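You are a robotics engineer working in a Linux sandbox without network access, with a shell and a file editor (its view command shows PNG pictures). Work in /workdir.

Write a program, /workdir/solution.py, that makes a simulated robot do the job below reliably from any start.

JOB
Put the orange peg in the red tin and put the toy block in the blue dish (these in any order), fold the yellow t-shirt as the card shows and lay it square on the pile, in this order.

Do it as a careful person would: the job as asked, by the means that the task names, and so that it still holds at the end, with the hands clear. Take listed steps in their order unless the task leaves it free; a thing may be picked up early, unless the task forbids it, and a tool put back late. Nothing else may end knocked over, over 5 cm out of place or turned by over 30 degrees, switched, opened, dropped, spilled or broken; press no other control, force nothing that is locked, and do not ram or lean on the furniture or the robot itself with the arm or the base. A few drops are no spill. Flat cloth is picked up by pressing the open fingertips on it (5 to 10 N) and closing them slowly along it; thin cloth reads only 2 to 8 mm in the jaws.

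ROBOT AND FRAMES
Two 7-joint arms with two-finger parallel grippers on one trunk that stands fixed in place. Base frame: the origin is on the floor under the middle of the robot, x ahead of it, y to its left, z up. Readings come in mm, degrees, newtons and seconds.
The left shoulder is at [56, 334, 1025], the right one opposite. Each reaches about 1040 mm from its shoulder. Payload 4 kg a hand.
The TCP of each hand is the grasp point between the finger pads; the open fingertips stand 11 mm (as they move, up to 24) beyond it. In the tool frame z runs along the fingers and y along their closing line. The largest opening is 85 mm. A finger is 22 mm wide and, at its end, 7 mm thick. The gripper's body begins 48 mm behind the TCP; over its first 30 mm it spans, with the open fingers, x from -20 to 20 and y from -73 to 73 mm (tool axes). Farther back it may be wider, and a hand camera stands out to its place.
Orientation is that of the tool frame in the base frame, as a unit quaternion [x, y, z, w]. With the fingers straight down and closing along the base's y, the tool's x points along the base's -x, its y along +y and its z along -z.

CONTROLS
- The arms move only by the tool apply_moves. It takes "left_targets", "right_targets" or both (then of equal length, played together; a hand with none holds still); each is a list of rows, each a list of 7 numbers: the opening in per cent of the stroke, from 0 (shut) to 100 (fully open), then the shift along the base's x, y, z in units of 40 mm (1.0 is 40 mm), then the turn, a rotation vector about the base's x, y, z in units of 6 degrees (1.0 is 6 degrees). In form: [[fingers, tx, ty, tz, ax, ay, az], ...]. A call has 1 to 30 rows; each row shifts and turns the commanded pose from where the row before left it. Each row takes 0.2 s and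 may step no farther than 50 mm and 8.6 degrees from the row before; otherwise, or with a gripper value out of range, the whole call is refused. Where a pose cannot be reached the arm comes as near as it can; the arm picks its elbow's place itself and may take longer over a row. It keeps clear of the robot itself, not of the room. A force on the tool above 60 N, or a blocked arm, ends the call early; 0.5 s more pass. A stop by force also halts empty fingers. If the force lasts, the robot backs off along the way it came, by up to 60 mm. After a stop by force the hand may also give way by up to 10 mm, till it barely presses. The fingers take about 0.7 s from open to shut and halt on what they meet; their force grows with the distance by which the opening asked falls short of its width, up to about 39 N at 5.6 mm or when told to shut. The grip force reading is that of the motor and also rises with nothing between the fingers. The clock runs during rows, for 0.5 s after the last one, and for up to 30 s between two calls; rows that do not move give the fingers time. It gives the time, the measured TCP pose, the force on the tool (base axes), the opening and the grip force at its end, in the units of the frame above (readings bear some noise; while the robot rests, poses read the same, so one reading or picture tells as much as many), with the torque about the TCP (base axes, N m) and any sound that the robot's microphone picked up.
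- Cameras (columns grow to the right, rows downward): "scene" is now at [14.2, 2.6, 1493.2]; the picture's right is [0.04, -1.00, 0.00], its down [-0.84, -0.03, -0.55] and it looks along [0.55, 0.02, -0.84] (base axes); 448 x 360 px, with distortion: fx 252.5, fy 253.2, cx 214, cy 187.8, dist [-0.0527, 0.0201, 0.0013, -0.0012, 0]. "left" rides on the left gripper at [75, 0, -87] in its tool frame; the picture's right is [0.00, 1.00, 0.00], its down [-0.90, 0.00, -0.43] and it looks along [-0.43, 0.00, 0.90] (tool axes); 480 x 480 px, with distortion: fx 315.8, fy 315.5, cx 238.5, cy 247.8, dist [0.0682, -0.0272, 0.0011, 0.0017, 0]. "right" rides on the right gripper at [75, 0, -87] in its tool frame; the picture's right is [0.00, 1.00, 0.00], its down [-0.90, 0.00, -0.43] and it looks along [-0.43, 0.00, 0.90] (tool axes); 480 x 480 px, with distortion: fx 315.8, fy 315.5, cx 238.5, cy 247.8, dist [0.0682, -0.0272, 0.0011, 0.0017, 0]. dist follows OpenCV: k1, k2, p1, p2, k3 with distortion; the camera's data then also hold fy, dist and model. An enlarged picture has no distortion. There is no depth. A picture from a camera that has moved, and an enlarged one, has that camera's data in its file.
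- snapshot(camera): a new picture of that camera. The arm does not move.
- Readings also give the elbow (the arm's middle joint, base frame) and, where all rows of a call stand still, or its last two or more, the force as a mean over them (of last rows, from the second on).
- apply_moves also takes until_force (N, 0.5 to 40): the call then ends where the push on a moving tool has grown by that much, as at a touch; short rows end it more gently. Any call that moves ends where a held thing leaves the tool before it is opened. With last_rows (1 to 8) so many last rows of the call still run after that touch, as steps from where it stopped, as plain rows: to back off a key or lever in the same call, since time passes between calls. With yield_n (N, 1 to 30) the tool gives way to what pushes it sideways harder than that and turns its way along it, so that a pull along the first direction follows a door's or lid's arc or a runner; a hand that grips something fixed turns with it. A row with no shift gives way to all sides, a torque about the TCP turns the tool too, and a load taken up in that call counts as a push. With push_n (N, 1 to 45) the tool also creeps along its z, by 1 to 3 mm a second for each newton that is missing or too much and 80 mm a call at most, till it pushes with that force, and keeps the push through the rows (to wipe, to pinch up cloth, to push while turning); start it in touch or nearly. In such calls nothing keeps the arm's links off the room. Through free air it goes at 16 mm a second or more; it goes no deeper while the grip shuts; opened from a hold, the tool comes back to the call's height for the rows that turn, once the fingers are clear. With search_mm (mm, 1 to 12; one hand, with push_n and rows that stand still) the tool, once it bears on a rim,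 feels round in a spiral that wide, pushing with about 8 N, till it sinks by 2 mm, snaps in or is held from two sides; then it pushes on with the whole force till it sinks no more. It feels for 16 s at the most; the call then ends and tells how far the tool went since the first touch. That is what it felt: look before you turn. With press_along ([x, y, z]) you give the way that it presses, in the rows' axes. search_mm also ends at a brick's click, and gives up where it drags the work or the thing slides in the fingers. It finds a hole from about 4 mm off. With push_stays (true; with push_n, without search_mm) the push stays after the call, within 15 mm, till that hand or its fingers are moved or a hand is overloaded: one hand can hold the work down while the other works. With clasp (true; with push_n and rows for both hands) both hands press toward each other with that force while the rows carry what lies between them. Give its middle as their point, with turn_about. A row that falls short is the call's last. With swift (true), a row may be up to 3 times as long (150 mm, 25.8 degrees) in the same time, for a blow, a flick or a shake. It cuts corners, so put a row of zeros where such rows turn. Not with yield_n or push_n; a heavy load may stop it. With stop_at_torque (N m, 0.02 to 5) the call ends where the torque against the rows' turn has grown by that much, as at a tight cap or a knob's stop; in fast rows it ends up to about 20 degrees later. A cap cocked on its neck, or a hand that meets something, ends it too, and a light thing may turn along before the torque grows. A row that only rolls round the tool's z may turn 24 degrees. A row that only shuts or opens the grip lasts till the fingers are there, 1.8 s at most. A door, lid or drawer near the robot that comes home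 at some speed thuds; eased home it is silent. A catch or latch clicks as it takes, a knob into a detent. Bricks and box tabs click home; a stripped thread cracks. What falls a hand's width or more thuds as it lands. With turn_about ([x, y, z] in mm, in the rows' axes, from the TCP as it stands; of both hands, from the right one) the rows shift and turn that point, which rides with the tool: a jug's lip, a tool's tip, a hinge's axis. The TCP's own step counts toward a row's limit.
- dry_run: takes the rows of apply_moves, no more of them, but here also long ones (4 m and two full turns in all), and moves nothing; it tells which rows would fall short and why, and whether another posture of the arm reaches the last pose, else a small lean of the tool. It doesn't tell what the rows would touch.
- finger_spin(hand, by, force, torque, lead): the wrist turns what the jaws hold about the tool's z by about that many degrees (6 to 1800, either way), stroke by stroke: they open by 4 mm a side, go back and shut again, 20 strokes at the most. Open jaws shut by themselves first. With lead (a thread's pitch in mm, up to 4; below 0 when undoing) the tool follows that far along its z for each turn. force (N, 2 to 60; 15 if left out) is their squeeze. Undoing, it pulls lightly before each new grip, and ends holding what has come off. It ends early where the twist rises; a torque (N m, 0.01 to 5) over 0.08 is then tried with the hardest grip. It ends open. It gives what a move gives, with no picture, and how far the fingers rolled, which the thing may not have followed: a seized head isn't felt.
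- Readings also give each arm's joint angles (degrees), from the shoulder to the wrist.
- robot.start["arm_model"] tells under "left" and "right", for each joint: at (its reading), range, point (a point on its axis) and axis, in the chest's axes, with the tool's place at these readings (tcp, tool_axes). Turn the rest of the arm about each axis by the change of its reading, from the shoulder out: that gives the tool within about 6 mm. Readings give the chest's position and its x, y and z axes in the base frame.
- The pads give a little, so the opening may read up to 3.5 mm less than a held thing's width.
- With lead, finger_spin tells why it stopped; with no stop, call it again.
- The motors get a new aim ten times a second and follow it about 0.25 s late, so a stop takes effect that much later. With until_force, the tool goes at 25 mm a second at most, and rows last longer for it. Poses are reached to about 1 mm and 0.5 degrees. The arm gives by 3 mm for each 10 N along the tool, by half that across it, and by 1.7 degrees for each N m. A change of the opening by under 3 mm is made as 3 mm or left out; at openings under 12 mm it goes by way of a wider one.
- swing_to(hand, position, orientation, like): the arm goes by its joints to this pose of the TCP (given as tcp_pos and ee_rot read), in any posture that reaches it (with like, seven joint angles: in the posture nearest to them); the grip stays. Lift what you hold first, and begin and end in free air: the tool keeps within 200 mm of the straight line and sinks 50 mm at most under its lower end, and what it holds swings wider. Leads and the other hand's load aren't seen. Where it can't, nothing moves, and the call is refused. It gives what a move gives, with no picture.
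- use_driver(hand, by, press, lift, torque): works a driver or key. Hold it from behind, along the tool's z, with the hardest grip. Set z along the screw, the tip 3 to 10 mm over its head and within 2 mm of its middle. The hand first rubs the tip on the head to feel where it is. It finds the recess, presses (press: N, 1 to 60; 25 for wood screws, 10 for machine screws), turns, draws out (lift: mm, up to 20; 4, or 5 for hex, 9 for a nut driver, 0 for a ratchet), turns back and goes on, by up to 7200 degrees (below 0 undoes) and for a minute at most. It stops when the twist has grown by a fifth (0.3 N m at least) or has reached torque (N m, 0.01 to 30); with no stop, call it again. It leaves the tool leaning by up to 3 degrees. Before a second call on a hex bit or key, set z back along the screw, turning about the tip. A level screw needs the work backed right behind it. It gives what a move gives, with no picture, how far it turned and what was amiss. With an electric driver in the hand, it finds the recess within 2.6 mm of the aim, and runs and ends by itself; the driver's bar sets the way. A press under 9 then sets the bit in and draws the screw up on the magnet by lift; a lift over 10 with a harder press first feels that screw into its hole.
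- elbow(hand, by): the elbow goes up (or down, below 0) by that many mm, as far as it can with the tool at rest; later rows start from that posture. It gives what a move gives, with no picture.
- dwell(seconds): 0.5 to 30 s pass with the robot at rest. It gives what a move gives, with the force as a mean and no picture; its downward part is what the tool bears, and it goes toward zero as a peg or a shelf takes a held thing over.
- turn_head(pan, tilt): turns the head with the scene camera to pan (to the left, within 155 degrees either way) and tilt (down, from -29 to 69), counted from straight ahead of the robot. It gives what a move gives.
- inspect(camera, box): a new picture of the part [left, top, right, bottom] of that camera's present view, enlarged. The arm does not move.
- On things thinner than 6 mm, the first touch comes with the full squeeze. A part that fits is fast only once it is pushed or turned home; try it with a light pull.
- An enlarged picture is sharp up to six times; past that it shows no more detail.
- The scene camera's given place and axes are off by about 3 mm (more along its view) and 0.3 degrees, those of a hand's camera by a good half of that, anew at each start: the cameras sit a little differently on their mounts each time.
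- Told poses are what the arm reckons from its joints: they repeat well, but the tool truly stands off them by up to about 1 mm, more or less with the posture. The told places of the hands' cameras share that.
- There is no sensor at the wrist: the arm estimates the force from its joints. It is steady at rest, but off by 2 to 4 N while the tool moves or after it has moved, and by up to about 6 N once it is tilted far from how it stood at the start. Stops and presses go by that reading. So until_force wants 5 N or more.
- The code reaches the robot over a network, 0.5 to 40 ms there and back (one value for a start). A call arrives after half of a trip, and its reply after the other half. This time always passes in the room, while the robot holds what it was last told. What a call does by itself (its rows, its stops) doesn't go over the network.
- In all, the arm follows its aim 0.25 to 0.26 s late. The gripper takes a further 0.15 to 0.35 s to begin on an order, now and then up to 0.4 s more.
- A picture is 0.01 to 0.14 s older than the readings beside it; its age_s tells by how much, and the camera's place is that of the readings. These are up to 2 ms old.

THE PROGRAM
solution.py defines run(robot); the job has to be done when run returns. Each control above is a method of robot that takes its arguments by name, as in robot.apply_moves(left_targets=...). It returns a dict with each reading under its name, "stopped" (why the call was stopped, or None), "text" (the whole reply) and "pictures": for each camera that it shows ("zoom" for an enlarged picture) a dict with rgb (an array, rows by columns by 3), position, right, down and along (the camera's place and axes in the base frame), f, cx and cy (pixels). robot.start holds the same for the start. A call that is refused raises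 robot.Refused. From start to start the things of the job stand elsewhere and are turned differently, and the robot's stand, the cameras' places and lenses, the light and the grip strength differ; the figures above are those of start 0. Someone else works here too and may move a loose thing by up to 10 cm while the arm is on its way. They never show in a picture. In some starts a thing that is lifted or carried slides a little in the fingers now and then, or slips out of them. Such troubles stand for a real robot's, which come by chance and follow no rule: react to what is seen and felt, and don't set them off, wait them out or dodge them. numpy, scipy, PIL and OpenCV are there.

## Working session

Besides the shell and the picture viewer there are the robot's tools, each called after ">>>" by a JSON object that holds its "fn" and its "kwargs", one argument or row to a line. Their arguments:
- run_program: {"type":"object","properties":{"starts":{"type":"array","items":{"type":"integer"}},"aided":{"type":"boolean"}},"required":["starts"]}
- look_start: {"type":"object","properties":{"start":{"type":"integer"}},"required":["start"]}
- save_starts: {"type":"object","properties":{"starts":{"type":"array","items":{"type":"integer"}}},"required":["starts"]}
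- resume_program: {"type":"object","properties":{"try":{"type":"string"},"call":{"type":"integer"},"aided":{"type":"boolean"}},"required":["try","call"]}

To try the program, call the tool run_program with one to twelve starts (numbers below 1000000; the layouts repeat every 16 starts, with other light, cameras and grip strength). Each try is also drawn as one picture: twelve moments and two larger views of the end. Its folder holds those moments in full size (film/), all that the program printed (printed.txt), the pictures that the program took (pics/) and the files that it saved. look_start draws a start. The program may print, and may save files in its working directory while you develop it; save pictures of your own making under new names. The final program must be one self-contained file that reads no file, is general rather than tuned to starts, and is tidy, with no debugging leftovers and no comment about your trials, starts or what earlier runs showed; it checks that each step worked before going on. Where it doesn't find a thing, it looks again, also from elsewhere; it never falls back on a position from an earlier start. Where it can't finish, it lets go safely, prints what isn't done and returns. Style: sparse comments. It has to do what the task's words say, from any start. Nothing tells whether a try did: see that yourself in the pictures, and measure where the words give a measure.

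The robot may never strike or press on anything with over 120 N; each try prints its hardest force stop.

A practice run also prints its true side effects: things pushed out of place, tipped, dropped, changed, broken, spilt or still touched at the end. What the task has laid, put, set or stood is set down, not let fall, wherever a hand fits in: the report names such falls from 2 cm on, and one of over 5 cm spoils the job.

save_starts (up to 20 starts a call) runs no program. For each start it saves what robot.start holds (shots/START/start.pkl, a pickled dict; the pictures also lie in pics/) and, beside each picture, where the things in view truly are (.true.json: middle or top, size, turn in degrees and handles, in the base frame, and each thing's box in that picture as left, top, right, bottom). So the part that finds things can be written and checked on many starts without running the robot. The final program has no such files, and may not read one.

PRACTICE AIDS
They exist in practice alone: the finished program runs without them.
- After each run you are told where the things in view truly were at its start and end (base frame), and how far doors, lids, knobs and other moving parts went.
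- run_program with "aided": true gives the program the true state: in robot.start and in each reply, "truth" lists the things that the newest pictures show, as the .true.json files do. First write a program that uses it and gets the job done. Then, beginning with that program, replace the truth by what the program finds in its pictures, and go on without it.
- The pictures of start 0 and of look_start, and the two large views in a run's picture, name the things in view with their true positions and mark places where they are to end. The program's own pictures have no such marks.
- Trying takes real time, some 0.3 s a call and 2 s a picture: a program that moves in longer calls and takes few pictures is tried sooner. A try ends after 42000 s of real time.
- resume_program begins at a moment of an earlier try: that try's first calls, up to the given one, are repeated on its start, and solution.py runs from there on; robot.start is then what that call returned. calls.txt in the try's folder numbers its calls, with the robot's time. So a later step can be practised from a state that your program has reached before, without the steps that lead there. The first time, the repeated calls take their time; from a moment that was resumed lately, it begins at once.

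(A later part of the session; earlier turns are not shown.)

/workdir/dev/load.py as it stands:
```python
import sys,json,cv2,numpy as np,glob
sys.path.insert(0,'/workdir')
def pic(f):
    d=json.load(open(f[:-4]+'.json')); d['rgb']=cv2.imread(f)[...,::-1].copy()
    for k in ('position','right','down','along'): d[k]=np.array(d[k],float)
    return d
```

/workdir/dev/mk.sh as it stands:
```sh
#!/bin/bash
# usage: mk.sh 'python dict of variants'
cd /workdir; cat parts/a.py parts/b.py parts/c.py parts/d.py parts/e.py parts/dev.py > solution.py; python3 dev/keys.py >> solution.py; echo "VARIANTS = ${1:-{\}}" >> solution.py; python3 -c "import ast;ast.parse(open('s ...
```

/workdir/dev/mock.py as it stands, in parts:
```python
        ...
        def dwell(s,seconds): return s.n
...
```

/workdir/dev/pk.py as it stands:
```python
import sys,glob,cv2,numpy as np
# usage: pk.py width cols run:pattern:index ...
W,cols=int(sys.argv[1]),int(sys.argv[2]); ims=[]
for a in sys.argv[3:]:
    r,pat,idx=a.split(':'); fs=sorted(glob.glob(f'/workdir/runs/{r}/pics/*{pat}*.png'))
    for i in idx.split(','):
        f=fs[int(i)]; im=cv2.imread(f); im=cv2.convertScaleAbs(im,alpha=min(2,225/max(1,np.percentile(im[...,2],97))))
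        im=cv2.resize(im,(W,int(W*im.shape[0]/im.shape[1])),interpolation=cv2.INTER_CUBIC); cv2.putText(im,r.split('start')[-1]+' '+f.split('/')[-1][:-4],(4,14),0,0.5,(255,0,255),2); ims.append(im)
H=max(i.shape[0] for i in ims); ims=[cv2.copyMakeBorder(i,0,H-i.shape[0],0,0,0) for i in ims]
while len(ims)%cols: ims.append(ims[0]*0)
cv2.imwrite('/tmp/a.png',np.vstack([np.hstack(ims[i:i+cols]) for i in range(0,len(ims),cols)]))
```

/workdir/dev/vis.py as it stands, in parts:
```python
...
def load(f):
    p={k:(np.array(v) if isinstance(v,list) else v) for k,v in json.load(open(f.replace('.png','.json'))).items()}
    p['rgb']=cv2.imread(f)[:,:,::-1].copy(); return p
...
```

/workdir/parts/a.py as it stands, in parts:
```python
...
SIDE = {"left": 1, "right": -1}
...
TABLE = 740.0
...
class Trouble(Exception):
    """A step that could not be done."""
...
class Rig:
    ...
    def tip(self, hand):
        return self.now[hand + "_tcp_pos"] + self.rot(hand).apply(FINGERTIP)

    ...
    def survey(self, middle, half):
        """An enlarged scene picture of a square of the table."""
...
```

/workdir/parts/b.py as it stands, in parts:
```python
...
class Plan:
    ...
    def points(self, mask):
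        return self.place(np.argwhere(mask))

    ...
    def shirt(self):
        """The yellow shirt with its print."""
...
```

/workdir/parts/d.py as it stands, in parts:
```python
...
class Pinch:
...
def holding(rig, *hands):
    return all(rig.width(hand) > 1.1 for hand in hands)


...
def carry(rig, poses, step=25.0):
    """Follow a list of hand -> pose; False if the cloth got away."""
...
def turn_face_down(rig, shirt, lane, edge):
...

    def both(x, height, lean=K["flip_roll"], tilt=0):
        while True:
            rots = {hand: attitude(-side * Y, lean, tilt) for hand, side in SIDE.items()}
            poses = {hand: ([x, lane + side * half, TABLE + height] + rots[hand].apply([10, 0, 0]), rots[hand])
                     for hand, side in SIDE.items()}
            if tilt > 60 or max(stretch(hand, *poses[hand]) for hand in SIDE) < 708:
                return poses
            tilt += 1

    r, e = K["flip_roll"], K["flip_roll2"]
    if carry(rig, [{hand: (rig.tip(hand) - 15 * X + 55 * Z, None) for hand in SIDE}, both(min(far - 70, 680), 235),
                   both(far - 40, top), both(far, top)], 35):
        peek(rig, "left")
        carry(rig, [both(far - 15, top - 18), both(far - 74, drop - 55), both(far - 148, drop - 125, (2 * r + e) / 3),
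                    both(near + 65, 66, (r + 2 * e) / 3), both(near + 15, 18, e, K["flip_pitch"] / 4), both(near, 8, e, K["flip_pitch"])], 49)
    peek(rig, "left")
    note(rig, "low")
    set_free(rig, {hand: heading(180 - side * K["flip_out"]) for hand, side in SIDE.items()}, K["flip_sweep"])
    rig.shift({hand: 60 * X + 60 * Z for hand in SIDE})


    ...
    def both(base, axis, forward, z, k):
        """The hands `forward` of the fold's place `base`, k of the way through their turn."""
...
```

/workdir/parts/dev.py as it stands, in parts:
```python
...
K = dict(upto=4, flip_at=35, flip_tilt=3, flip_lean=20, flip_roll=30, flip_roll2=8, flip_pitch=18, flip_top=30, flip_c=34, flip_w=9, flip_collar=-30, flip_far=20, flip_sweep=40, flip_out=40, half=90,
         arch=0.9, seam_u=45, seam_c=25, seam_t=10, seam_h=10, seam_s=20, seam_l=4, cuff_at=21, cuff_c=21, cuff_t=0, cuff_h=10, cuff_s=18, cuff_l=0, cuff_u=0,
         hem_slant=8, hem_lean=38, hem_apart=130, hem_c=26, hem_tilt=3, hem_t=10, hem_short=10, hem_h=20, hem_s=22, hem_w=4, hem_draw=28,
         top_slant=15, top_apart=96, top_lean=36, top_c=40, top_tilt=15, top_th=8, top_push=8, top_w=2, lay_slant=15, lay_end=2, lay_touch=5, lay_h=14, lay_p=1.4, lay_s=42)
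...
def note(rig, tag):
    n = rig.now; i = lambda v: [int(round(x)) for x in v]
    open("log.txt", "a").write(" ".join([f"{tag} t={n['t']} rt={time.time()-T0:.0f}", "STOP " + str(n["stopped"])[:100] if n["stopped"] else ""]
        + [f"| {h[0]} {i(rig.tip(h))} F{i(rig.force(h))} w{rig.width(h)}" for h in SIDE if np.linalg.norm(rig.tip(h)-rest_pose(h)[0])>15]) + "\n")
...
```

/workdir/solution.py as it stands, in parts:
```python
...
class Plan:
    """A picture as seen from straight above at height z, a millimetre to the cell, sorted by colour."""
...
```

View /tmp/a.png

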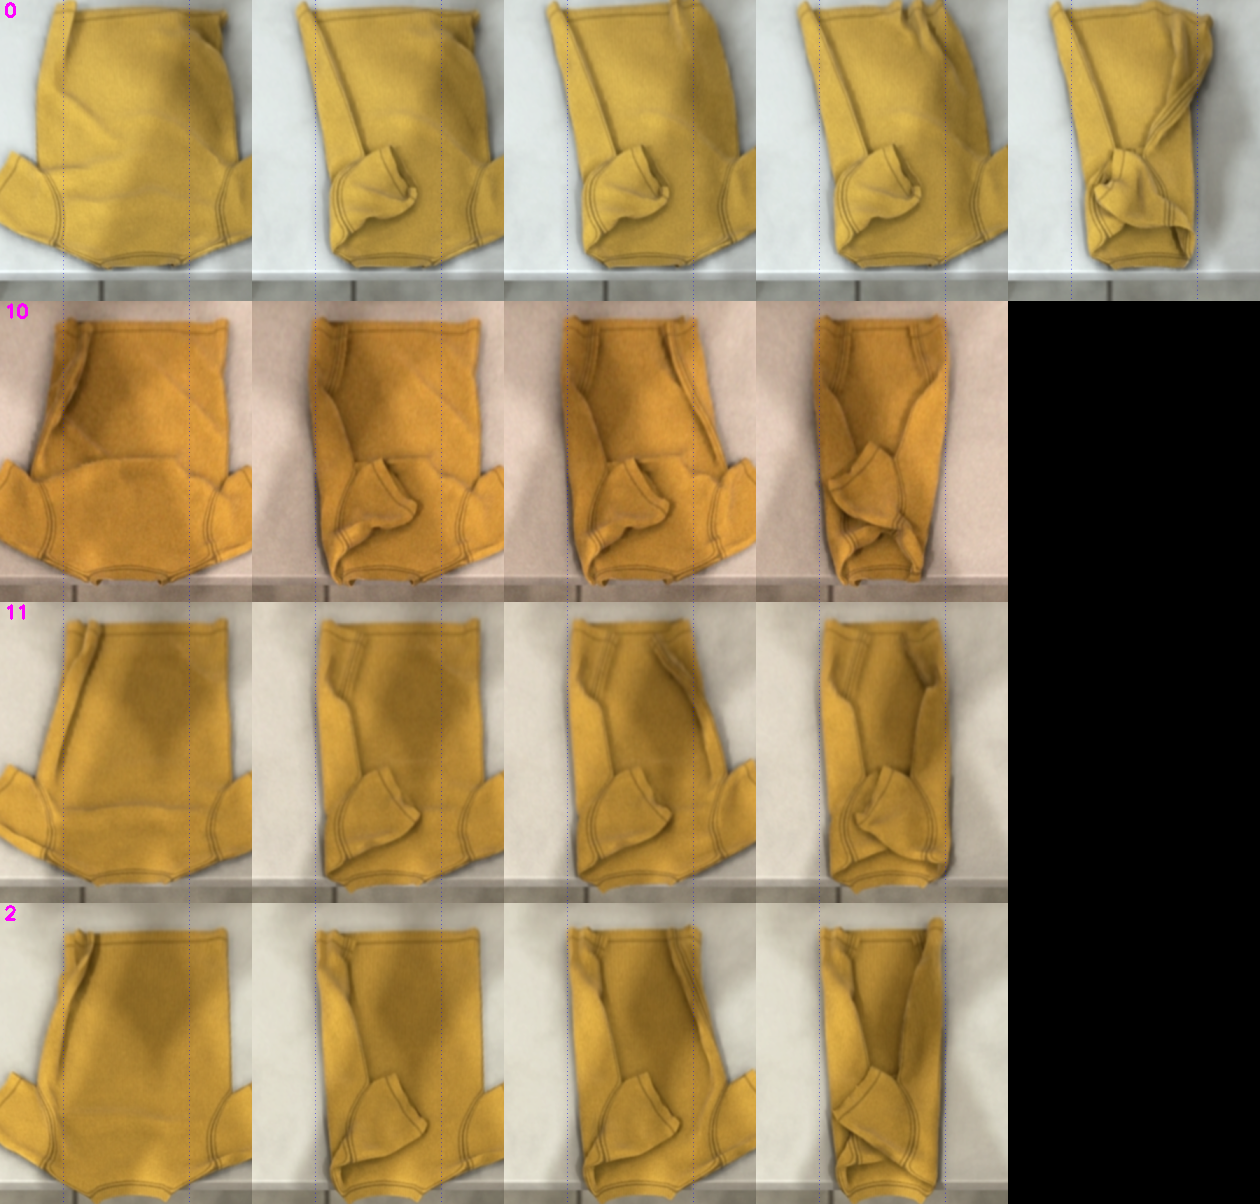

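```bash
cd /workdir && for s in 0 2 9 11; do ls runs/019_start$s/pics | grep left.png | tr '\n' ' '; echo; done; python3 dev/pk.py 330 4 019_start0:left:7,8 019_start2:left:7,8 019_start9:left:7,8 019_start11:left:7,8; python3 - <<'E'
import json
print(json.load(open('/workdir/shots/0/pics/000_scene.true.json')) if 0 else '')
import glob
f=glob.glob('/workdir/shots/0/pics/*scene*true*')[0]; d=json.load(open(f))
d=d if isinstance(d,list) else d.get('things',d)
print([ (t['name'] if 'name' in t else t) for t in d])
E
```

```text
000_left.png 013_left.png 017_left.png 025_left.png 036_left.png 037_left.png 074_left.png 083_left.png 085_left.png 098_left.png 113_left.png 184_left.png 
000_left.png 013_left.png 017_left.png 025_left.png 035_left.png 036_left.png 074_left.png 083_left.png 085_left.png 098_left.png 114_left.png 169_left.png 
000_left.png 013_left.png 017_left.png 026_left.png 036_left.png 037_left.png 074_left.png 082_left.png 085_left.png 097_left.png 112_left.png 168_left.png 
000_left.png 013_left.png 017_left.png 025_left.png 035_left.png 036_left.png 074_left.png 083_left.png 085_left.png 097_left.png 112_left.png 168_left.png 

['orange peg', 'red tin', 'toy block', 'blue dish', 'yellow t-shirt', 'red tin', 'folded green t-shirt', 'folded cream t-shirt', 'folded blue t-shirt']
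```

View /tmp/a.png

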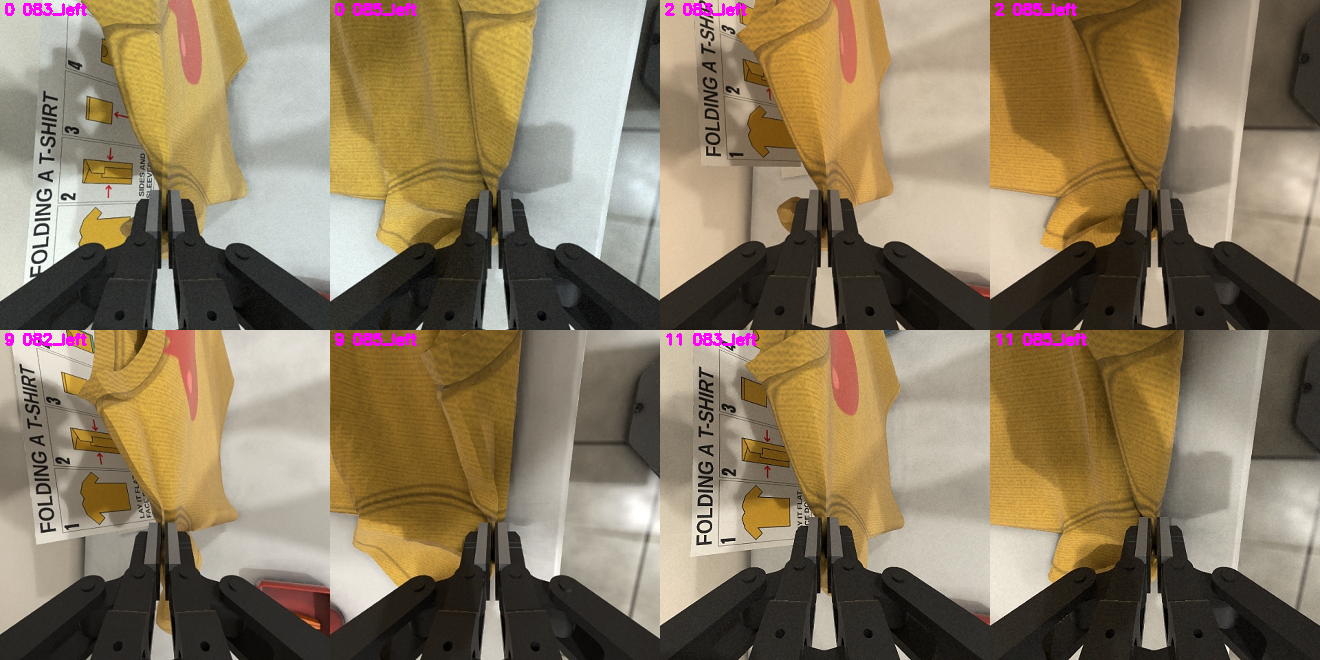

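```bash
cd /workdir && ls runs/019_start7/pics runs/019_start7/film | grep png | tr '\n' ' '; python3 - <<'E'
import sys; sys.path.insert(0,'dev')
from load import *
import solution as S
a=pic('runs/019_start7/pics/017_left.png')
pl=S.Plan(a,np.array([493,303,0.]),60,757); im=cv2.resize(pl.rgb[::-1,::-1,::-1],(480,480),interpolation=cv2.INTER_CUBIC)
cv2.circle(im,(int((60+3)*4),int((60-2)*4)),4,(255,0,0),-1)
b=cv2.imread('runs/019_start11/pics/025_left.png'); c=cv2.imread(sorted(glob.glob('runs/019_start9/pics/*left.png'))[3])
cv2.imwrite('/tmp/a.png',np.hstack([im,cv2.resize(b[190:400,135:345],(480,480),interpolation=cv2.INTER_CUBIC),cv2.resize(c[190:400,135:345],(480,480),interpolation=cv2.INTER_CUBIC)]))
E
cat runs/019_start7/calls.txt | tail -5
```

```text
00_0s.png 01_1s.png 02_1s.png 03_9s.png 04_9s.png 05_16s.png 06_16s.png 07_24s.png 08_24s.png 09_29s.png 10_29s.png 11_32s.png 000_left.png 000_right.png 000_scene.png 002_scene.png 009_zoom.png 010_zoom.png 011_zoom.png 013_left.png 017_left.png 16 26.2 s apply_moves
17 28.0 s apply_moves
18 29.2 s apply_moves
19 30.5 s apply_moves
20 32.4 s apply_moves
```

View /tmp/a.png

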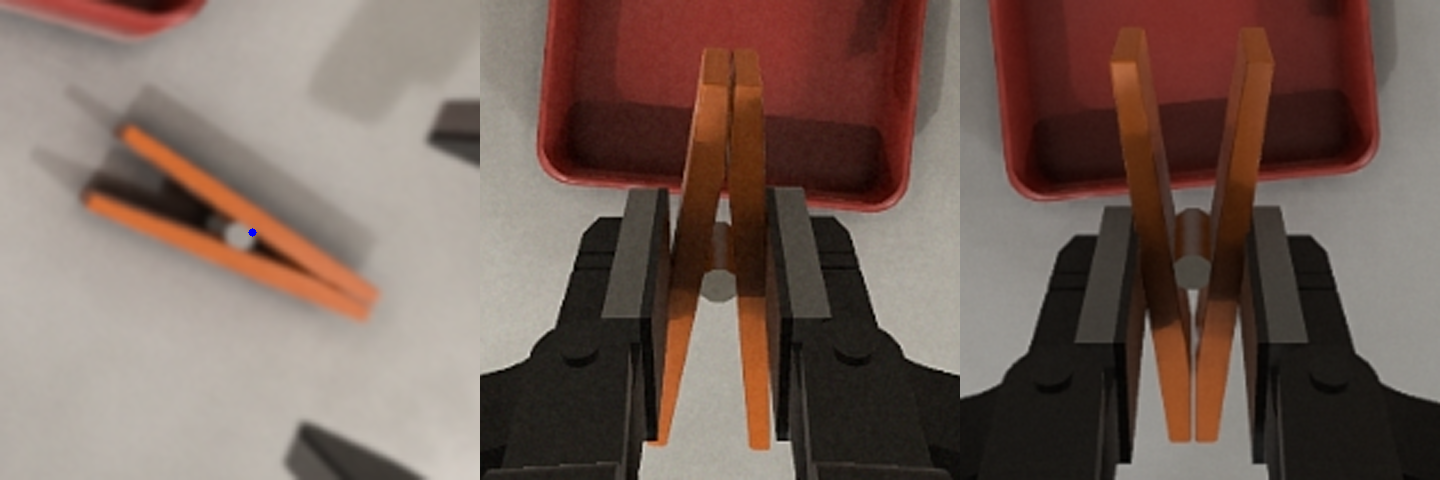

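```bash
cd /workdir && python3 - <<'E'
d=open('parts/d.py').read()
d=d.replace('''    r, e = K["flip_roll"], K["flip_roll2"]
''','''    r, e = K["flip_roll"], K["flip_roll2"]
    if K.get("exp"):
        lay_experiment(rig, locals())
''')
d=d.replace('def both(x, height, lean=K["flip_roll"], tilt=0):','def both(x, height, lean=K["flip_roll"], tilt=0, w=0):')
d=d.replace('poses = {hand: ([x, lane + side * half, TABLE + height]','poses = {hand: ([x, lane + side * (half + w), TABLE + height]')
open('parts/d.py','w').write(d)
open('parts/dev.py','a').write('''
def lay_experiment(rig, L):
    both0, near, drop, top, far, lane = (L[k] for k in ("both", "near", "drop", "top", "far", "lane"))
    r, e = 30, 8
    def run(name):
        w = {"wide": 7, "slack": -6}.get(name, 0); roll = {"roll10": 10, "roll50": 50}.get(name, 30)
        B = lambda x, h, lean=roll: both0(x, h, lean, 0, w)
        tail = [B(near + 65, 66, 15), B(near + 15, 25, 8)]
        up = [B(min(far - 70, 680), 235), B(far - 40, top), B(far, top)]
        down = [B(far - 15, top - 18), B(far - 74, drop - 55), B(far - 148, drop - 125, 23)] + tail
        F = far + 35
        if name == "fling":
            carry(rig, [up[0], B(far - 90, top), B(far + 20, top)] + down[1:], 49); return
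        if name == "touch":
            carry(rig, [up[0], B(F, drop - 8), B(F - 60, drop - 8), B(F - 110, drop - 40), B(far - 148, drop - 125, 23)] + tail, 40); return
        if name in ("far", "run", "drag"):
            up = [up[0], B(F - 40, top), B(F, top)]
        carry(rig, up, 35)
        if name in ("dwell", "drag"):
            rig.now = rig.robot.dwell(seconds=1.5)
        if name == "far":
            down = [B(F - 15, top - 18), B(F - 74, drop - 45), B(F - 140, drop - 80), B(far - 160, drop - 130, 23)] + tail
        if name == "run":
            down = [B(F - 50, top - 12), B(F - 110, drop - 55), B(far - 148, drop - 125, 23)] + tail
        if name == "drag":
            down = [B(F - 10, drop), B(F - 70, drop - 25), B(F - 130, drop - 60), B(far - 170, drop - 130, 23)] + tail
        if name == "bounce":
            down = down[:3] + [B(far - 50, drop - 15)] + down[2:]
        carry(rig, down, 20 if name == "slow" else 49)
    names = K["exp"]
    carry(rig, [{hand: (rig.tip(hand) - 15 * X + 55 * Z, None) for hand in SIDE}], 35)
    for i, name in enumerate(names):
        if i:
            carry(rig, [both0(far - 160, drop - 100), both0(640, top + 10), both0(560, top + 10), both0(590, drop - 20), both0(640, 255)], 49)
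        run(name)
        mid = np.array([620, lane, TABLE])
        plan = Plan(rig.survey(mid, 230), mid, 260)
        pts = plan.points(plan.shirt()); hem = np.percentile(pts[:, 0], 99.5)
        ws = [np.ptp(pts[np.abs(pts[:, 0] - hem + u) < 2, 1]) for u in range(25, 150, 10)]
        cv2.imwrite(f"exp_{i:02d}_{name}.png", plan.rgb[::-1, ::-1, ::-1][40:330, 60:460])
        note(rig, f"exp {name} {min(ws):.0f} {np.mean(ws):.0f} hem {hem - near - drop:.0f} held {holding(rig, *SIDE)}")
        if not holding(rig, *SIDE): break
    raise Trouble("experiment over")
''')
E
python3 - <<'E' > /tmp/v.txt
N=["base","dwell","far","slow","wide","slack","bounce","touch","fling","run","drag","roll10","roll50"]
print({s:dict(exp=[N[(i+5*k)%13] for k in range(13)]) for i,s in enumerate([0,1,2,4,5,6,9,10])})
E
dev/mk.sh "$(cat /tmp/v.txt)" | cut -c1-200; cat dev/mock.py | head -60
```

```text
VARIANTS = {0: {'exp': ['base', 'slack', 'drag', 'far', 'touch', 'roll50', 'wide', 'run', 'dwell', 'bounce', 'roll10', 'slow', 'fling']}, 1: {'exp': ['dwell', 'bounce', 'roll10', 'slow', 'fling', 'bas
import sys,json,pickle,os,traceback
os.chdir('/tmp')
src=open('/workdir/solution.py').read()
def trial(start):
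    G={'__name__':'m'}; exec(src,G); np,cv2,R=G['np'],G['cv2'],G['Rotation']
    S=pickle.load(open(f'/workdir/shots/{start}/start.pkl','rb'))
    T={t['name']:t for t in json.load(open(f'/workdir/shots/{start}/pics/000_scene.true.json'))['things'] if 'centre' in t}
    oc=np.array(T['yellow t-shirt']['own_corners'],float); hem=oc[:2].mean(0); edge=440 if start==3 else 390
    pile=np.array(T['folded green t-shirt']['centre'],float); lane=max(0,pile[1]+352)
    Sh,Bx=G['Shirt'],G['Box']; X=np.array([1.,0,0])
    st={'up':1,'poly':Sh(hem,G['unit'](np.array(T['yellow t-shirt']['neck'])-hem),np.ones(2)).outline()}
    rect=lambda x,y,z,l,w: Bx(np.array([x,y,z],float),X,l,w).corners()
    def render(c,size):
        im=np.full(size[::-1]+(3,),90,np.uint8)
        def poly(P,col): cv2.fillPoly(im,[np.int32(G['project'](c,np.array(P,float))*16)],col,cv2.LINE_AA,4)
        for x in range(edge,1000,50):
            for y in range(-700,700,50): poly(rect(x+25,y+25,740,52,52),(190,185,175))
        poly(rect(*T['red tin']['centre'],120,120),(170,60,55)); poly(rect(pile[0],pile[1],801,199,180),(90,125,100)); poly(st['poly'],(170,130,50))
        if st['up']: poly(rect(hem[0]+300,hem[1],743,60,60),(170,60,55))
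        return dict(c,rgb=im)
    class M:
        start=S
        def __init__(s): s.n={k:v for k,v in S.items()}; s.n['stopped']=None; s.n['text']=''; s.reset()
        def reset(s): s.lo={h:999 for h in('left','right')}; s.hi={h:0 for h in s.lo}; s.near=999; s.low=999; s.cam=[999,-999]; s.bad={}
        def cam_of(s,h):
            r=R.from_quat(s.n[h+'_ee_rot']); return dict(position=s.n[h+'_tcp_pos']+r.apply([75,0,-87]),right=r.apply([0,1,0]),down=r.apply([-.903,0,-.43]),along=r.apply([-.43,0,.903]),f=315.,cx=240.,cy=240.)
        def apply_moves(s,left_targets=None,right_targets=None,**k):
            rows={h:r for h,r in(('left',left_targets),('right',right_targets)) if r}
            assert len({len(r) for r in rows.values()})==1 and 1<=len(list(rows.values())[0])<=30
            n=s.n=dict(s.n)
            for i in range(len(list(rows.values())[0])):
                for h,r in rows.items():
                    r=np.array(r[i]); assert np.linalg.norm(r[1:4])*40<=50.01 and np.linalg.norm(r[4:])*6<=8.6 and 0<=r[0]<=100,r
                    n[h+'_tcp_pos']=np.array(n[h+'_tcp_pos'])+r[1:4]*40; q=R.from_rotvec(r[4:]*6,degrees=True)*R.from_quat(n[h+'_ee_rot']); n[h+'_ee_rot']=q.as_quat(); n[h+'_gripper_width']=max(3,r[0]*.85)
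                    d=G['stretch'](h,n[h+'_tcp_pos']+q.apply([0,0,24]),q); s.lo[h]=min(s.lo[h],d); s.hi[h]=max(s.hi[h],d)
                    if d>715 or d<275: s.bad[h+'/'+'<'.join(f.name for f in traceback.extract_stack()[-4:-7:-1])]=int(d)
                    b=G['bearing'](q.apply(X))*G['SIDE'][h]; s.cam=[min(s.cam[0],b),max(s.cam[1],b)]
                P=[n[h+'_tcp_pos']+R.from_quat(n[h+'_ee_rot']).apply([[0,0,-z] for z in range(60,320,20)]+[[75,0,-87]]) for h in s.lo]
                s.near=min(s.near,np.linalg.norm(P[0][:,None]-P[1][None],axis=-1).min())
            return n
        def swing_to(s,hand,position,orientation,like): s.n=dict(s.n); s.n[hand+'_tcp_pos']=np.array(position); s.n[hand+'_ee_rot']=orientation; return s.n
        def turn_head(s,pan,tilt): return s.n
        def dwell(s,seconds): return s.n
        def snapshot(s,camera):
            c={k:v for k,v in S['pictures']['scene'].items() if k not in('dist','fy')} if camera=='scene' else s.cam_of(camera)
            return {'pictures':{camera:render(c,(448,360) if camera=='scene' else (480,480))}}
        def inspect(s,camera,box):
            c={k:v for k,v in S['pictures']['scene'].items() if k not in('dist','fy')}; k=min(448/(box[2]-box[0]),358/(box[3]-box[1]))
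            c.update(f=c['f']*k,cx=(c['cx']-(box[0]+box[2])/2)*k+224,cy=(c['cy']-(box[1]+box[3])/2)*k+179); return {'pictures':{'zoom':render(c,(448,358))}}
    m=M(); sides=[0]
    def note(rig,tag):
        w=tag.split()[0]
        if w in('low','strip','bundle','end','TROUBLE') : print(f"  {w:6}",'L %3d-%3d R %3d-%3d near %3d cam %d..%d'%(m.lo['left'],m.hi['left'],m.lo['right'],m.hi['right'],m.near,*m.cam),m.bad or '',tag if w=='TROUBLE' else ''); m.reset()
        if w=='low': st['poly']=Sh(np.array([edge+370,lane,743.]),-X,np.ones(2)).outline(); st['up']=0
        if w=='shut' and not st['up'] and sides[0]<4:
            P=st['poly']; sg=1 if sides[0]<2 else -1; k=((P[:,1]-lane)*sg>90)&((P[:,0]>edge+300)|(sides[0]%2==1)); P[k,1]=lane+90*sg; sides[0]+=1
        if w=='over': st['poly']=rect(edge+128,lane,750,198,180)
        if w=='laid': st['poly']=rect(pile[0],pile[1],811,198,180)
    G['note']=note; G['left_behind']=lambda *a:False; G['stow']=lambda *a:Bx(np.array(T['red tin']['centre'],float),X,120,120); print('start',start); G['run'](m)
for a in sys.argv[1:]: trial(int(a))
```

```bash
cd /workdir && python3 dev/mock.py 0 9 | cut -c1-400
```

```text
start 0
  TROUBLE L 412-706 R 460-707 near 145 cam -179..180  TROUBLE experiment over
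experiment over
start 9
  TROUBLE L 436-707 R 422-707 near 144 cam -180..180  TROUBLE experiment over
experiment over
```

>>> {"fn": "run_program", "kwargs": {
  "starts": [0,1,2,4,5,6,9,10]
}}

```text
start 0: the program ran to its end; ended at 228 s after 118 calls; force stops 0; side effects: kt tee is still touched; picture: runs/020_start0/film.png
truly, at the start (base frame, mm): orange peg middle [529.0, 347.0, 748.0], turned -12.0 degrees; red tin top [655.0, 435.0, 744.0], turned -90.0 degrees; toy block middle [752.0, -197.0, 756.0], turned -147.0 degrees; blue dish top [695.0, -320.0, 744.0], turned -90.0 degrees; yellow t-shirt middle [640.0, 113.0, 742.0], its own corners (two of the hem, then the upper outer ends) [[443.0, 274.0, 742.0], [427.0, -27.0, 742.0], [729.0, -122.0, 743.0], [753.0, 337.0, 743.0]], the middle of its top edge [820.0, 103.0, 742.0], 100% lying open; red tin middle [655.0, 435.0, 760.0], turned -90.0 degrees; folded green t-shirt middle [531.0, -280.0, 791.0], turned -90.0 degrees; folded cream t-shirt middle [532.0, -275.0, 770.0], turned -89.0 degrees; folded blue t-shirt middle [527.0, -281.0, 750.0], turned -91.0 degrees
truly, at the end (base frame, mm): orange peg middle [656.0, 433.0, 752.0], turned 13.0 degrees; red tin top [655.0, 435.0, 744.0], turned -90.0 degrees; toy block middle [704.0, -320.0, 760.0], turned -179.0 degrees; blue dish top [695.0, -320.0, 744.0], turned -90.0 degrees; yellow t-shirt middle [589.0, 71.0, 748.0], its own corners (two of the hem, then the upper outer ends) [[779.0, 221.0, 742.0], [781.0, -66.0, 742.0], [501.0, -151.0, 757.0], [541.0, 260.0, 773.0]], the middle of its top edge [497.0, 69.0, 783.0], 85% lying open; folded cream t-shirt middle [532.0, -275.0, 770.0], turned -89.0 degrees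; folded green t-shirt middle [531.0, -280.0, 791.0], turned -90.0 degrees; folded blue t-shirt middle [527.0, -281.0, 750.0], turned -91.0 degrees; red tin middle [655.0, 435.0, 760.0], turned -90.0 degrees; blue dish middle [695.0, -320.0, 750.0], turned -90.0 degrees
experiment over

start 1: the program ran to its end; ended at 231 s after 118 calls; force stops 0; side effects: kt tee is still touched; picture: runs/020_start1/film.png
truly, at the start (base frame, mm): orange peg middle [466.0, 226.0, 748.0], turned 7.0 degrees; red tin top [501.0, 402.0, 744.0], turned -116.0 degrees; toy block middle [700.0, -307.0, 756.0], turned -131.0 degrees; blue dish top [695.0, -420.0, 744.0], turned -90.0 degrees; yellow t-shirt middle [625.0, -10.0, 742.0], its own corners (two of the hem, then the upper outer ends) [[420.0, 141.0, 742.0], [420.0, -161.0, 743.0], [726.0, -240.0, 743.0], [726.0, 220.0, 743.0]], the middle of its top edge [805.0, -10.0, 742.0], 100% lying open; folded green t-shirt middle [531.0, -380.0, 791.0], turned -90.0 degrees; folded cream t-shirt middle [532.0, -375.0, 770.0], turned -89.0 degrees; folded blue t-shirt middle [527.0, -381.0, 750.0], turned -91.0 degrees; red tin middle [501.0, 402.0, 760.0], turned -116.0 degrees; blue dish middle [695.0, -420.0, 750.0], turned -90.0 degrees
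truly, at the end (base frame, mm): orange peg middle [501.0, 403.0, 752.0], turned 9.0 degrees; red tin top [501.0, 402.0, 744.0], turned -116.0 degrees; toy block middle [701.0, -419.0, 760.0], turned 172.0 degrees; blue dish top [695.0, -420.0, 744.0], turned -90.0 degrees; yellow t-shirt middle [578.0, 6.0, 748.0], its own corners (two of the hem, then the upper outer ends) [[744.0, 142.0, 742.0], [751.0, -129.0, 745.0], [516.0, -203.0, 763.0], [485.0, 224.0, 751.0]], the middle of its top edge [482.0, -2.0, 772.0], 84% lying open; folded cream t-shirt middle [532.0, -375.0, 770.0], turned -89.0 degrees; folded green t-shirt middle [531.0, -380.0, 791.0], turned -90.0 degrees; folded blue t-shirt middle [527.0, -381.0, 750.0], turned -91.0 degrees; red tin middle [501.0, 402.0, 760.0], turned -116.0 degrees; blue dish middle [695.0, -420.0, 750.0], turned -90.0 degrees
experiment over

start 2: the program ran to its end; ended at 235 s after 118 calls; force stops 0; side effects: kt tee is still touched; picture: runs/020_start2/film.png
truly, at the start (base frame, mm): orange peg middle [471.0, 389.0, 748.0], turned 29.0 degrees; red tin top [655.0, 385.0, 744.0], turned -90.0 degrees; toy block middle [770.0, -219.0, 756.0], turned -109.0 degrees; blue dish top [695.0, -370.0, 744.0], turned -90.0 degrees; yellow t-shirt middle [641.0, 57.0, 742.0], its own corners (two of the hem, then the upper outer ends) [[442.0, 216.0, 742.0], [430.0, -85.0, 742.0], [732.0, -177.0, 743.0], [751.0, 283.0, 743.0]], the middle of its top edge [821.0, 50.0, 742.0], 100% lying open; red tin middle [655.0, 385.0, 760.0], turned -90.0 degrees; folded green t-shirt middle [531.0, -330.0, 791.0], turned -90.0 degrees; folded cream t-shirt middle [532.0, -325.0, 770.0], turned -89.0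 degrees; folded blue t-shirt middle [527.0, -331.0, 750.0], turned -91.0 degrees; blue dish middle [695.0, -370.0, 750.0], turned -90.0 degrees
truly, at the end (base frame, mm): orange peg middle [657.0, 384.0, 752.0], turned 8.0 degrees; red tin top [655.0, 385.0, 744.0], turned -90.0 degrees; toy block middle [697.0, -372.0, 760.0], turned -93.0 degrees; blue dish top [695.0, -370.0, 744.0], turned -90.0 degrees; yellow t-shirt middle [568.0, 29.0, 748.0], its own corners (two of the hem, then the upper outer ends) [[761.0, 170.0, 742.0], [756.0, -112.0, 752.0], [497.0, -160.0, 741.0], [479.0, 247.0, 756.0]], the middle of its top edge [462.0, 23.0, 774.0], 86% lying open; folded cream t-shirt middle [532.0, -325.0, 770.0], turned -89.0 degrees; folded green t-shirt middle [531.0, -330.0, 791.0], turned -90.0 degrees; folded blue t-shirt middle [527.0, -331.0, 750.0], turned -91.0 degrees; red tin middle [655.0, 385.0, 760.0], turned -90.0 degrees; blue dish middle [695.0, -370.0, 750.0], turned -90.0 degrees
experiment over

start 4: the program ran to its end; ended at 232 s after 118 calls; force stops 0; side effects: kt tee is still touched; picture: runs/020_start4/film.png
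truly, at the start (base frame, mm): orange peg middle [518.0, 287.0, 748.0], turned 12.0 degrees; red tin top [655.0, 385.0, 744.0], turned -90.0 degrees; toy block middle [693.0, -256.0, 756.0], turned 173.0 degrees; blue dish top [695.0, -370.0, 744.0], turned -90.0 degrees; yellow t-shirt middle [616.0, 59.0, 742.0], its own corners (two of the hem, then the upper outer ends) [[406.0, 203.0, 742.0], [416.0, -98.0, 742.0], [725.0, -167.0, 743.0], [709.0, 293.0, 743.0]], the middle of its top edge [796.0, 65.0, 742.0], 100% lying open; folded green t-shirt middle [531.0, -330.0, 791.0], turned -90.0 degrees; red tin middle [655.0, 385.0, 760.0], turned -90.0 degrees; folded cream t-shirt middle [532.0, -325.0, 770.0], turned -89.0 degrees; folded blue t-shirt middle [527.0, -331.0, 750.0], turned -91.0 degrees
truly, at the end (base frame, mm): orange peg middle [659.0, 382.0, 752.0], turned 9.0 degrees; red tin top [655.0, 385.0, 744.0], turned -90.0 degrees; toy block middle [702.0, -372.0, 760.0], turned 87.0 degrees; blue dish top [695.0, -370.0, 744.0], turned -90.0 degrees; yellow t-shirt middle [562.0, 29.0, 748.0], its own corners (two of the hem, then the upper outer ends) [[748.0, 188.0, 742.0], [755.0, -98.0, 750.0], [475.0, -199.0, 752.0], [461.0, 215.0, 741.0]], the middle of its top edge [480.0, 20.0, 775.0], 84% lying open; folded cream t-shirt middle [532.0, -325.0, 770.0], turned -89.0 degrees; folded green t-shirt middle [531.0, -330.0, 791.0], turned -90.0 degrees; folded blue t-shirt middle [527.0, -331.0, 750.0], turned -91.0 degrees; red tin middle [655.0, 385.0, 760.0], turned -90.0 degrees; blue dish middle [695.0, -370.0, 750.0], turned -90.0 degrees
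experiment over

start 5: the program ran to its end; ended at 233 s after 118 calls; force stops 0; side effects: kt tee is still touched; picture: runs/020_start5/film.png
truly, at the start (base frame, mm): orange peg middle [545.0, 478.0, 748.0], turned -103.0 degrees; red tin top [655.0, 385.0, 744.0], turned -90.0 degrees; toy block middle [713.0, -223.0, 756.0], turned 2.0 degrees; blue dish top [695.0, -370.0, 744.0], turned -90.0 degrees; yellow t-shirt middle [629.0, 51.0, 742.0], its own corners (two of the hem, then the upper outer ends) [[437.0, 217.0, 742.0], [412.0, -83.0, 742.0], [711.0, -187.0, 743.0], [748.0, 272.0, 743.0]], the middle of its top edge [808.0, 36.0, 742.0], 100% lying open; folded green t-shirt middle [530.0, -330.0, 791.0], turned -90.0 degrees; folded cream t-shirt middle [532.0, -325.0, 770.0], turned -89.0 degrees; folded blue t-shirt middle [527.0, -331.0, 750.0], turned -91.0 degrees; red tin middle [655.0, 385.0, 760.0], turned -90.0 degrees; blue dish middle [695.0, -370.0, 750.0], turned -90.0 degrees
truly, at the end (base frame, mm): orange peg middle [661.0, 386.0, 752.0], turned -176.0 degrees; red tin top [655.0, 385.0, 744.0], turned -90.0 degrees; toy block middle [700.0, -370.0, 760.0], turned -3.0 degrees; blue dish top [695.0, -370.0, 744.0], turned -90.0 degrees; yellow t-shirt middle [553.0, 25.0, 747.0], its own corners (two of the hem, then the upper outer ends) [[740.0, 175.0, 742.0], [741.0, -109.0, 751.0], [511.0, -166.0, 764.0], [481.0, 243.0, 763.0]], the middle of its top edge [496.0, 22.0, 755.0], 81% lying open; folded cream t-shirt middle [532.0, -325.0, 770.0], turned -89.0 degrees; folded green t-shirt middle [530.0, -330.0, 791.0], turned -90.0 degrees; folded blue t-shirt middle [527.0, -331.0, 750.0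], turned -91.0 degrees; red tin middle [655.0, 385.0, 760.0], turned -90.0 degrees; blue dish middle [695.0, -370.0, 750.0], turned -90.0 degrees
experiment over

start 6: the program ran to its end; ended at 225 s after 118 calls; force stops 0; side effects: kt tee is still touched; picture: runs/020_start6/film.png
truly, at the start (base frame, mm): orange peg middle [560.0, 444.0, 748.0], turned 9.0 degrees; red tin top [655.0, 335.0, 744.0], turned -90.0 degrees; toy block middle [776.0, -267.0, 756.0], turned 148.0 degrees; blue dish top [695.0, -420.0, 744.0], turned -90.0 degrees; yellow t-shirt middle [625.0, -10.0, 742.0], its own corners (two of the hem, then the upper outer ends) [[420.0, 141.0, 742.0], [420.0, -161.0, 743.0], [726.0, -240.0, 743.0], [726.0, 220.0, 743.0]], the middle of its top edge [805.0, -10.0, 742.0], 100% lying open; folded green t-shirt middle [530.0, -380.0, 791.0], turned -90.0 degrees; folded cream t-shirt middle [532.0, -375.0, 770.0], turned -89.0 degrees; folded blue t-shirt middle [527.0, -381.0, 750.0], turned -91.0 degrees; red tin middle [655.0, 335.0, 760.0], turned -90.0 degrees; blue dish middle [695.0, -420.0, 750.0], turned -90.0 degrees
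truly, at the end (base frame, mm): orange peg middle [655.0, 333.0, 752.0], turned 2.0 degrees; red tin top [655.0, 335.0, 744.0], turned -90.0 degrees; toy block middle [701.0, -420.0, 760.0], turned 173.0 degrees; blue dish top [695.0, -420.0, 744.0], turned -90.0 degrees; yellow t-shirt middle [581.0, 10.0, 748.0], its own corners (two of the hem, then the upper outer ends) [[766.0, 155.0, 742.0], [772.0, -115.0, 745.0], [512.0, -184.0, 741.0], [529.0, 183.0, 764.0]], the middle of its top edge [494.0, -2.0, 775.0], 82% lying open; folded cream t-shirt middle [532.0, -375.0, 770.0], turned -89.0 degrees; folded green t-shirt middle [530.0, -380.0, 791.0], turned -90.0 degrees; folded blue t-shirt middle [527.0, -381.0, 750.0], turned -91.0 degrees; red tin middle [655.0, 335.0, 760.0], turned -90.0 degrees; blue dish middle [695.0, -420.0, 750.0], turned -90.0 degrees
experiment over

start 9: the program ran to its end; ended at 237 s after 118 calls; force stops 0; side effects: kt tee is still touched; picture: runs/020_start9/film.png
truly, at the start (base frame, mm): orange peg middle [451.0, 206.0, 748.0], turned -103.0 degrees; red tin top [655.0, 285.0, 744.0], turned -90.0 degrees; toy block middle [728.0, -354.0, 756.0], turned 131.0 degrees; blue dish top [695.0, -470.0, 744.0], turned -90.0 degrees; yellow t-shirt middle [626.0, -39.0, 742.0], its own corners (two of the hem, then the upper outer ends) [[418.0, 107.0, 742.0], [424.0, -194.0, 742.0], [732.0, -267.0, 743.0], [722.0, 193.0, 743.0]], the middle of its top edge [806.0, -35.0, 742.0], 100% lying open; red tin middle [655.0, 285.0, 760.0], turned -90.0 degrees; folded green t-shirt middle [530.0, -430.0, 791.0], turned -90.0 degrees; folded cream t-shirt middle [532.0, -425.0, 770.0], turned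 -89.0 degrees; folded blue t-shirt middle [527.0, -431.0, 750.0], turned -91.0 degrees
truly, at the end (base frame, mm): orange peg middle [658.0, 285.0, 752.0], turned 177.0 degrees; red tin top [655.0, 285.0, 744.0], turned -90.0 degrees; toy block middle [700.0, -470.0, 760.0], turned 78.0 degrees; blue dish top [695.0, -470.0, 744.0], turned -90.0 degrees; yellow t-shirt middle [561.0, -26.0, 748.0], its own corners (two of the hem, then the upper outer ends) [[760.0, 113.0, 742.0], [743.0, -175.0, 742.0], [483.0, -233.0, 766.0], [486.0, 176.0, 741.0]], the middle of its top edge [469.0, -21.0, 770.0], 85% lying open; red tin middle [655.0, 285.0, 760.0], turned -90.0 degrees; folded cream t-shirt middle [532.0, -425.0, 770.0], turned -89.0 degrees; folded green t-shirt middle [530.0, -430.0, 791.0], turned -90.0 degrees; folded blue t-shirt middle [527.0, -431.0, 750.0], turned -91.0 degrees; blue dish middle [695.0, -470.0, 750.0], turned -90.0 degrees
experiment over

start 10: the program ran to its end; ended at 227 s after 118 calls; force stops 0; side effects: kt tee is still touched; picture: runs/020_start10/film.png
truly, at the start (base frame, mm): orange peg middle [478.0, 402.0, 748.0], turned 177.0 degrees; red tin top [655.0, 285.0, 744.0], turned -90.0 degrees; toy block middle [766.0, -326.0, 756.0], turned 104.0 degrees; blue dish top [695.0, -470.0, 744.0], turned -90.0 degrees; yellow t-shirt middle [639.0, -38.0, 742.0], its own corners (two of the hem, then the upper outer ends) [[437.0, 116.0, 742.0], [431.0, -185.0, 742.0], [735.0, -270.0, 743.0], [744.0, 190.0, 743.0]], the middle of its top edge [819.0, -42.0, 742.0], 100% lying open; folded green t-shirt middle [530.0, -430.0, 791.0], turned -90.0 degrees; folded cream t-shirt middle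 [532.0, -425.0, 770.0], turned -89.0 degrees; folded blue t-shirt middle [527.0, -431.0, 750.0], turned -91.0 degrees; blue dish middle [695.0, -470.0, 750.0], turned -90.0 degrees; red tin middle [655.0, 285.0, 760.0], turned -90.0 degrees
truly, at the end (base frame, mm): orange peg middle [658.0, 285.0, 752.0], turned 171.0 degrees; red tin top [655.0, 285.0, 744.0], turned -90.0 degrees; toy block middle [702.0, -472.0, 760.0], turned 78.0 degrees; blue dish top [695.0, -470.0, 744.0], turned -90.0 degrees; yellow t-shirt middle [573.0, -20.0, 748.0], its own corners (two of the hem, then the upper outer ends) [[761.0, 132.0, 742.0], [767.0, -154.0, 752.0], [490.0, -240.0, 745.0], [497.0, 193.0, 764.0]], the middle of its top edge [494.0, -27.0, 769.0], 85% lying open; red tin middle [655.0, 285.0, 760.0], turned -90.0 degrees; folded cream t-shirt middle [532.0, -425.0, 770.0], turned -89.0 degrees; folded green t-shirt middle [530.0, -430.0, 791.0], turned -90.0 degrees; folded blue t-shirt middle [527.0, -431.0, 750.0], turned -91.0 degrees; blue dish middle [695.0, -470.0, 750.0], turned -90.0 degrees
experiment over
```

```bash
cd /workdir && cat > dev/exp.py <<'E'
import sys,glob,collections
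D=collections.defaultdict(list)
for r in sorted(glob.glob(f'/workdir/runs/{sys.argv[1]}*'),key=lambda r:int(r.split('start')[-1])):
    for l in open(r+'/log.txt'):
        w=l.split()
        if w[0]=='exp': D[w[1]].append(f"{w[2]}/{w[5]:>3}")
for k,v in D.items(): print(f"{k:8}",'  '.join(v))
E
python3 dev/exp.py 020; python3 - <<'E'
import cv2,glob,numpy as np
rows=[]
for n in ("base","far","fling","touch","roll10","slow"):
    row=[cv2.imread(glob.glob(f'/workdir/runs/020_start{s}/exp_*_{n}.png')[0]) for s in (0,1,2,4,5,6)]
    row=[cv2.convertScaleAbs(i,alpha=225/np.percentile(i[...,2],97)) for i in row]
    im=cv2.resize(np.hstack(row),None,fx=0.6,fy=0.6,interpolation=cv2.INTER_AREA); cv2.putText(im,n,(4,14),0,0.5,(255,0,255),2); rows.append(im)
cv2.imwrite('/tmp/a.png',np.vstack(rows))
E
```

```text
base     230/ 16  233/  6  241/ -2  248/ -1  248/-16  231/ 16  241/ -9  233/ 11
slack    214/ 25  218/ 10  224/  0  229/  0  227/-13  214/ 11  225/ -3  215/ 14
drag     229/ 22  231/ 11  240/ -1  242/  0  244/-13  229/ 10  242/ -4  231/ 13
far      232/ 19  234/ 11  245/-12  244/ -1  246/-15  231/ 10  244/ -5  233/ 12
touch    231/ 18  231/ 10  245/ -9  245/ -1  245/-16  229/ 10  243/ -6  233/  8
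roll50   235/ 13  232/  8  245/-10  244/  0  246/-16  232/ 10  244/ -9  237/  1
wide     243/ 12  252/ 11  261/-10  264/ -3  265/-26  251/  8  263/-13  255/ -3
run      230/ 19  235/ 13  241/ -9  245/  1  245/-24  231/ 10  241/-11  232/  9
dwell    229/ 21  233/  1  241/ -3  244/  0  248/-17  230/ 13  245/ -3  235/ 10
bounce   228/ 18  235/  4  242/ -3  242/ -1  246/-16  232/ 13  244/-18  233/  9
roll10   230/ 20  233/  6  241/ -3  243/  0  246/-19  231/ 15  244/-15  236/ 10
slow     230/ 21  236/  4  239/ -5  243/-14  244/-21  230/ 13  240/-11  232/ 11
fling    229/ 26  232/ 10  240/ -2  242/  1  246/-15  228/ 17  240/ -8  231/ 11
```

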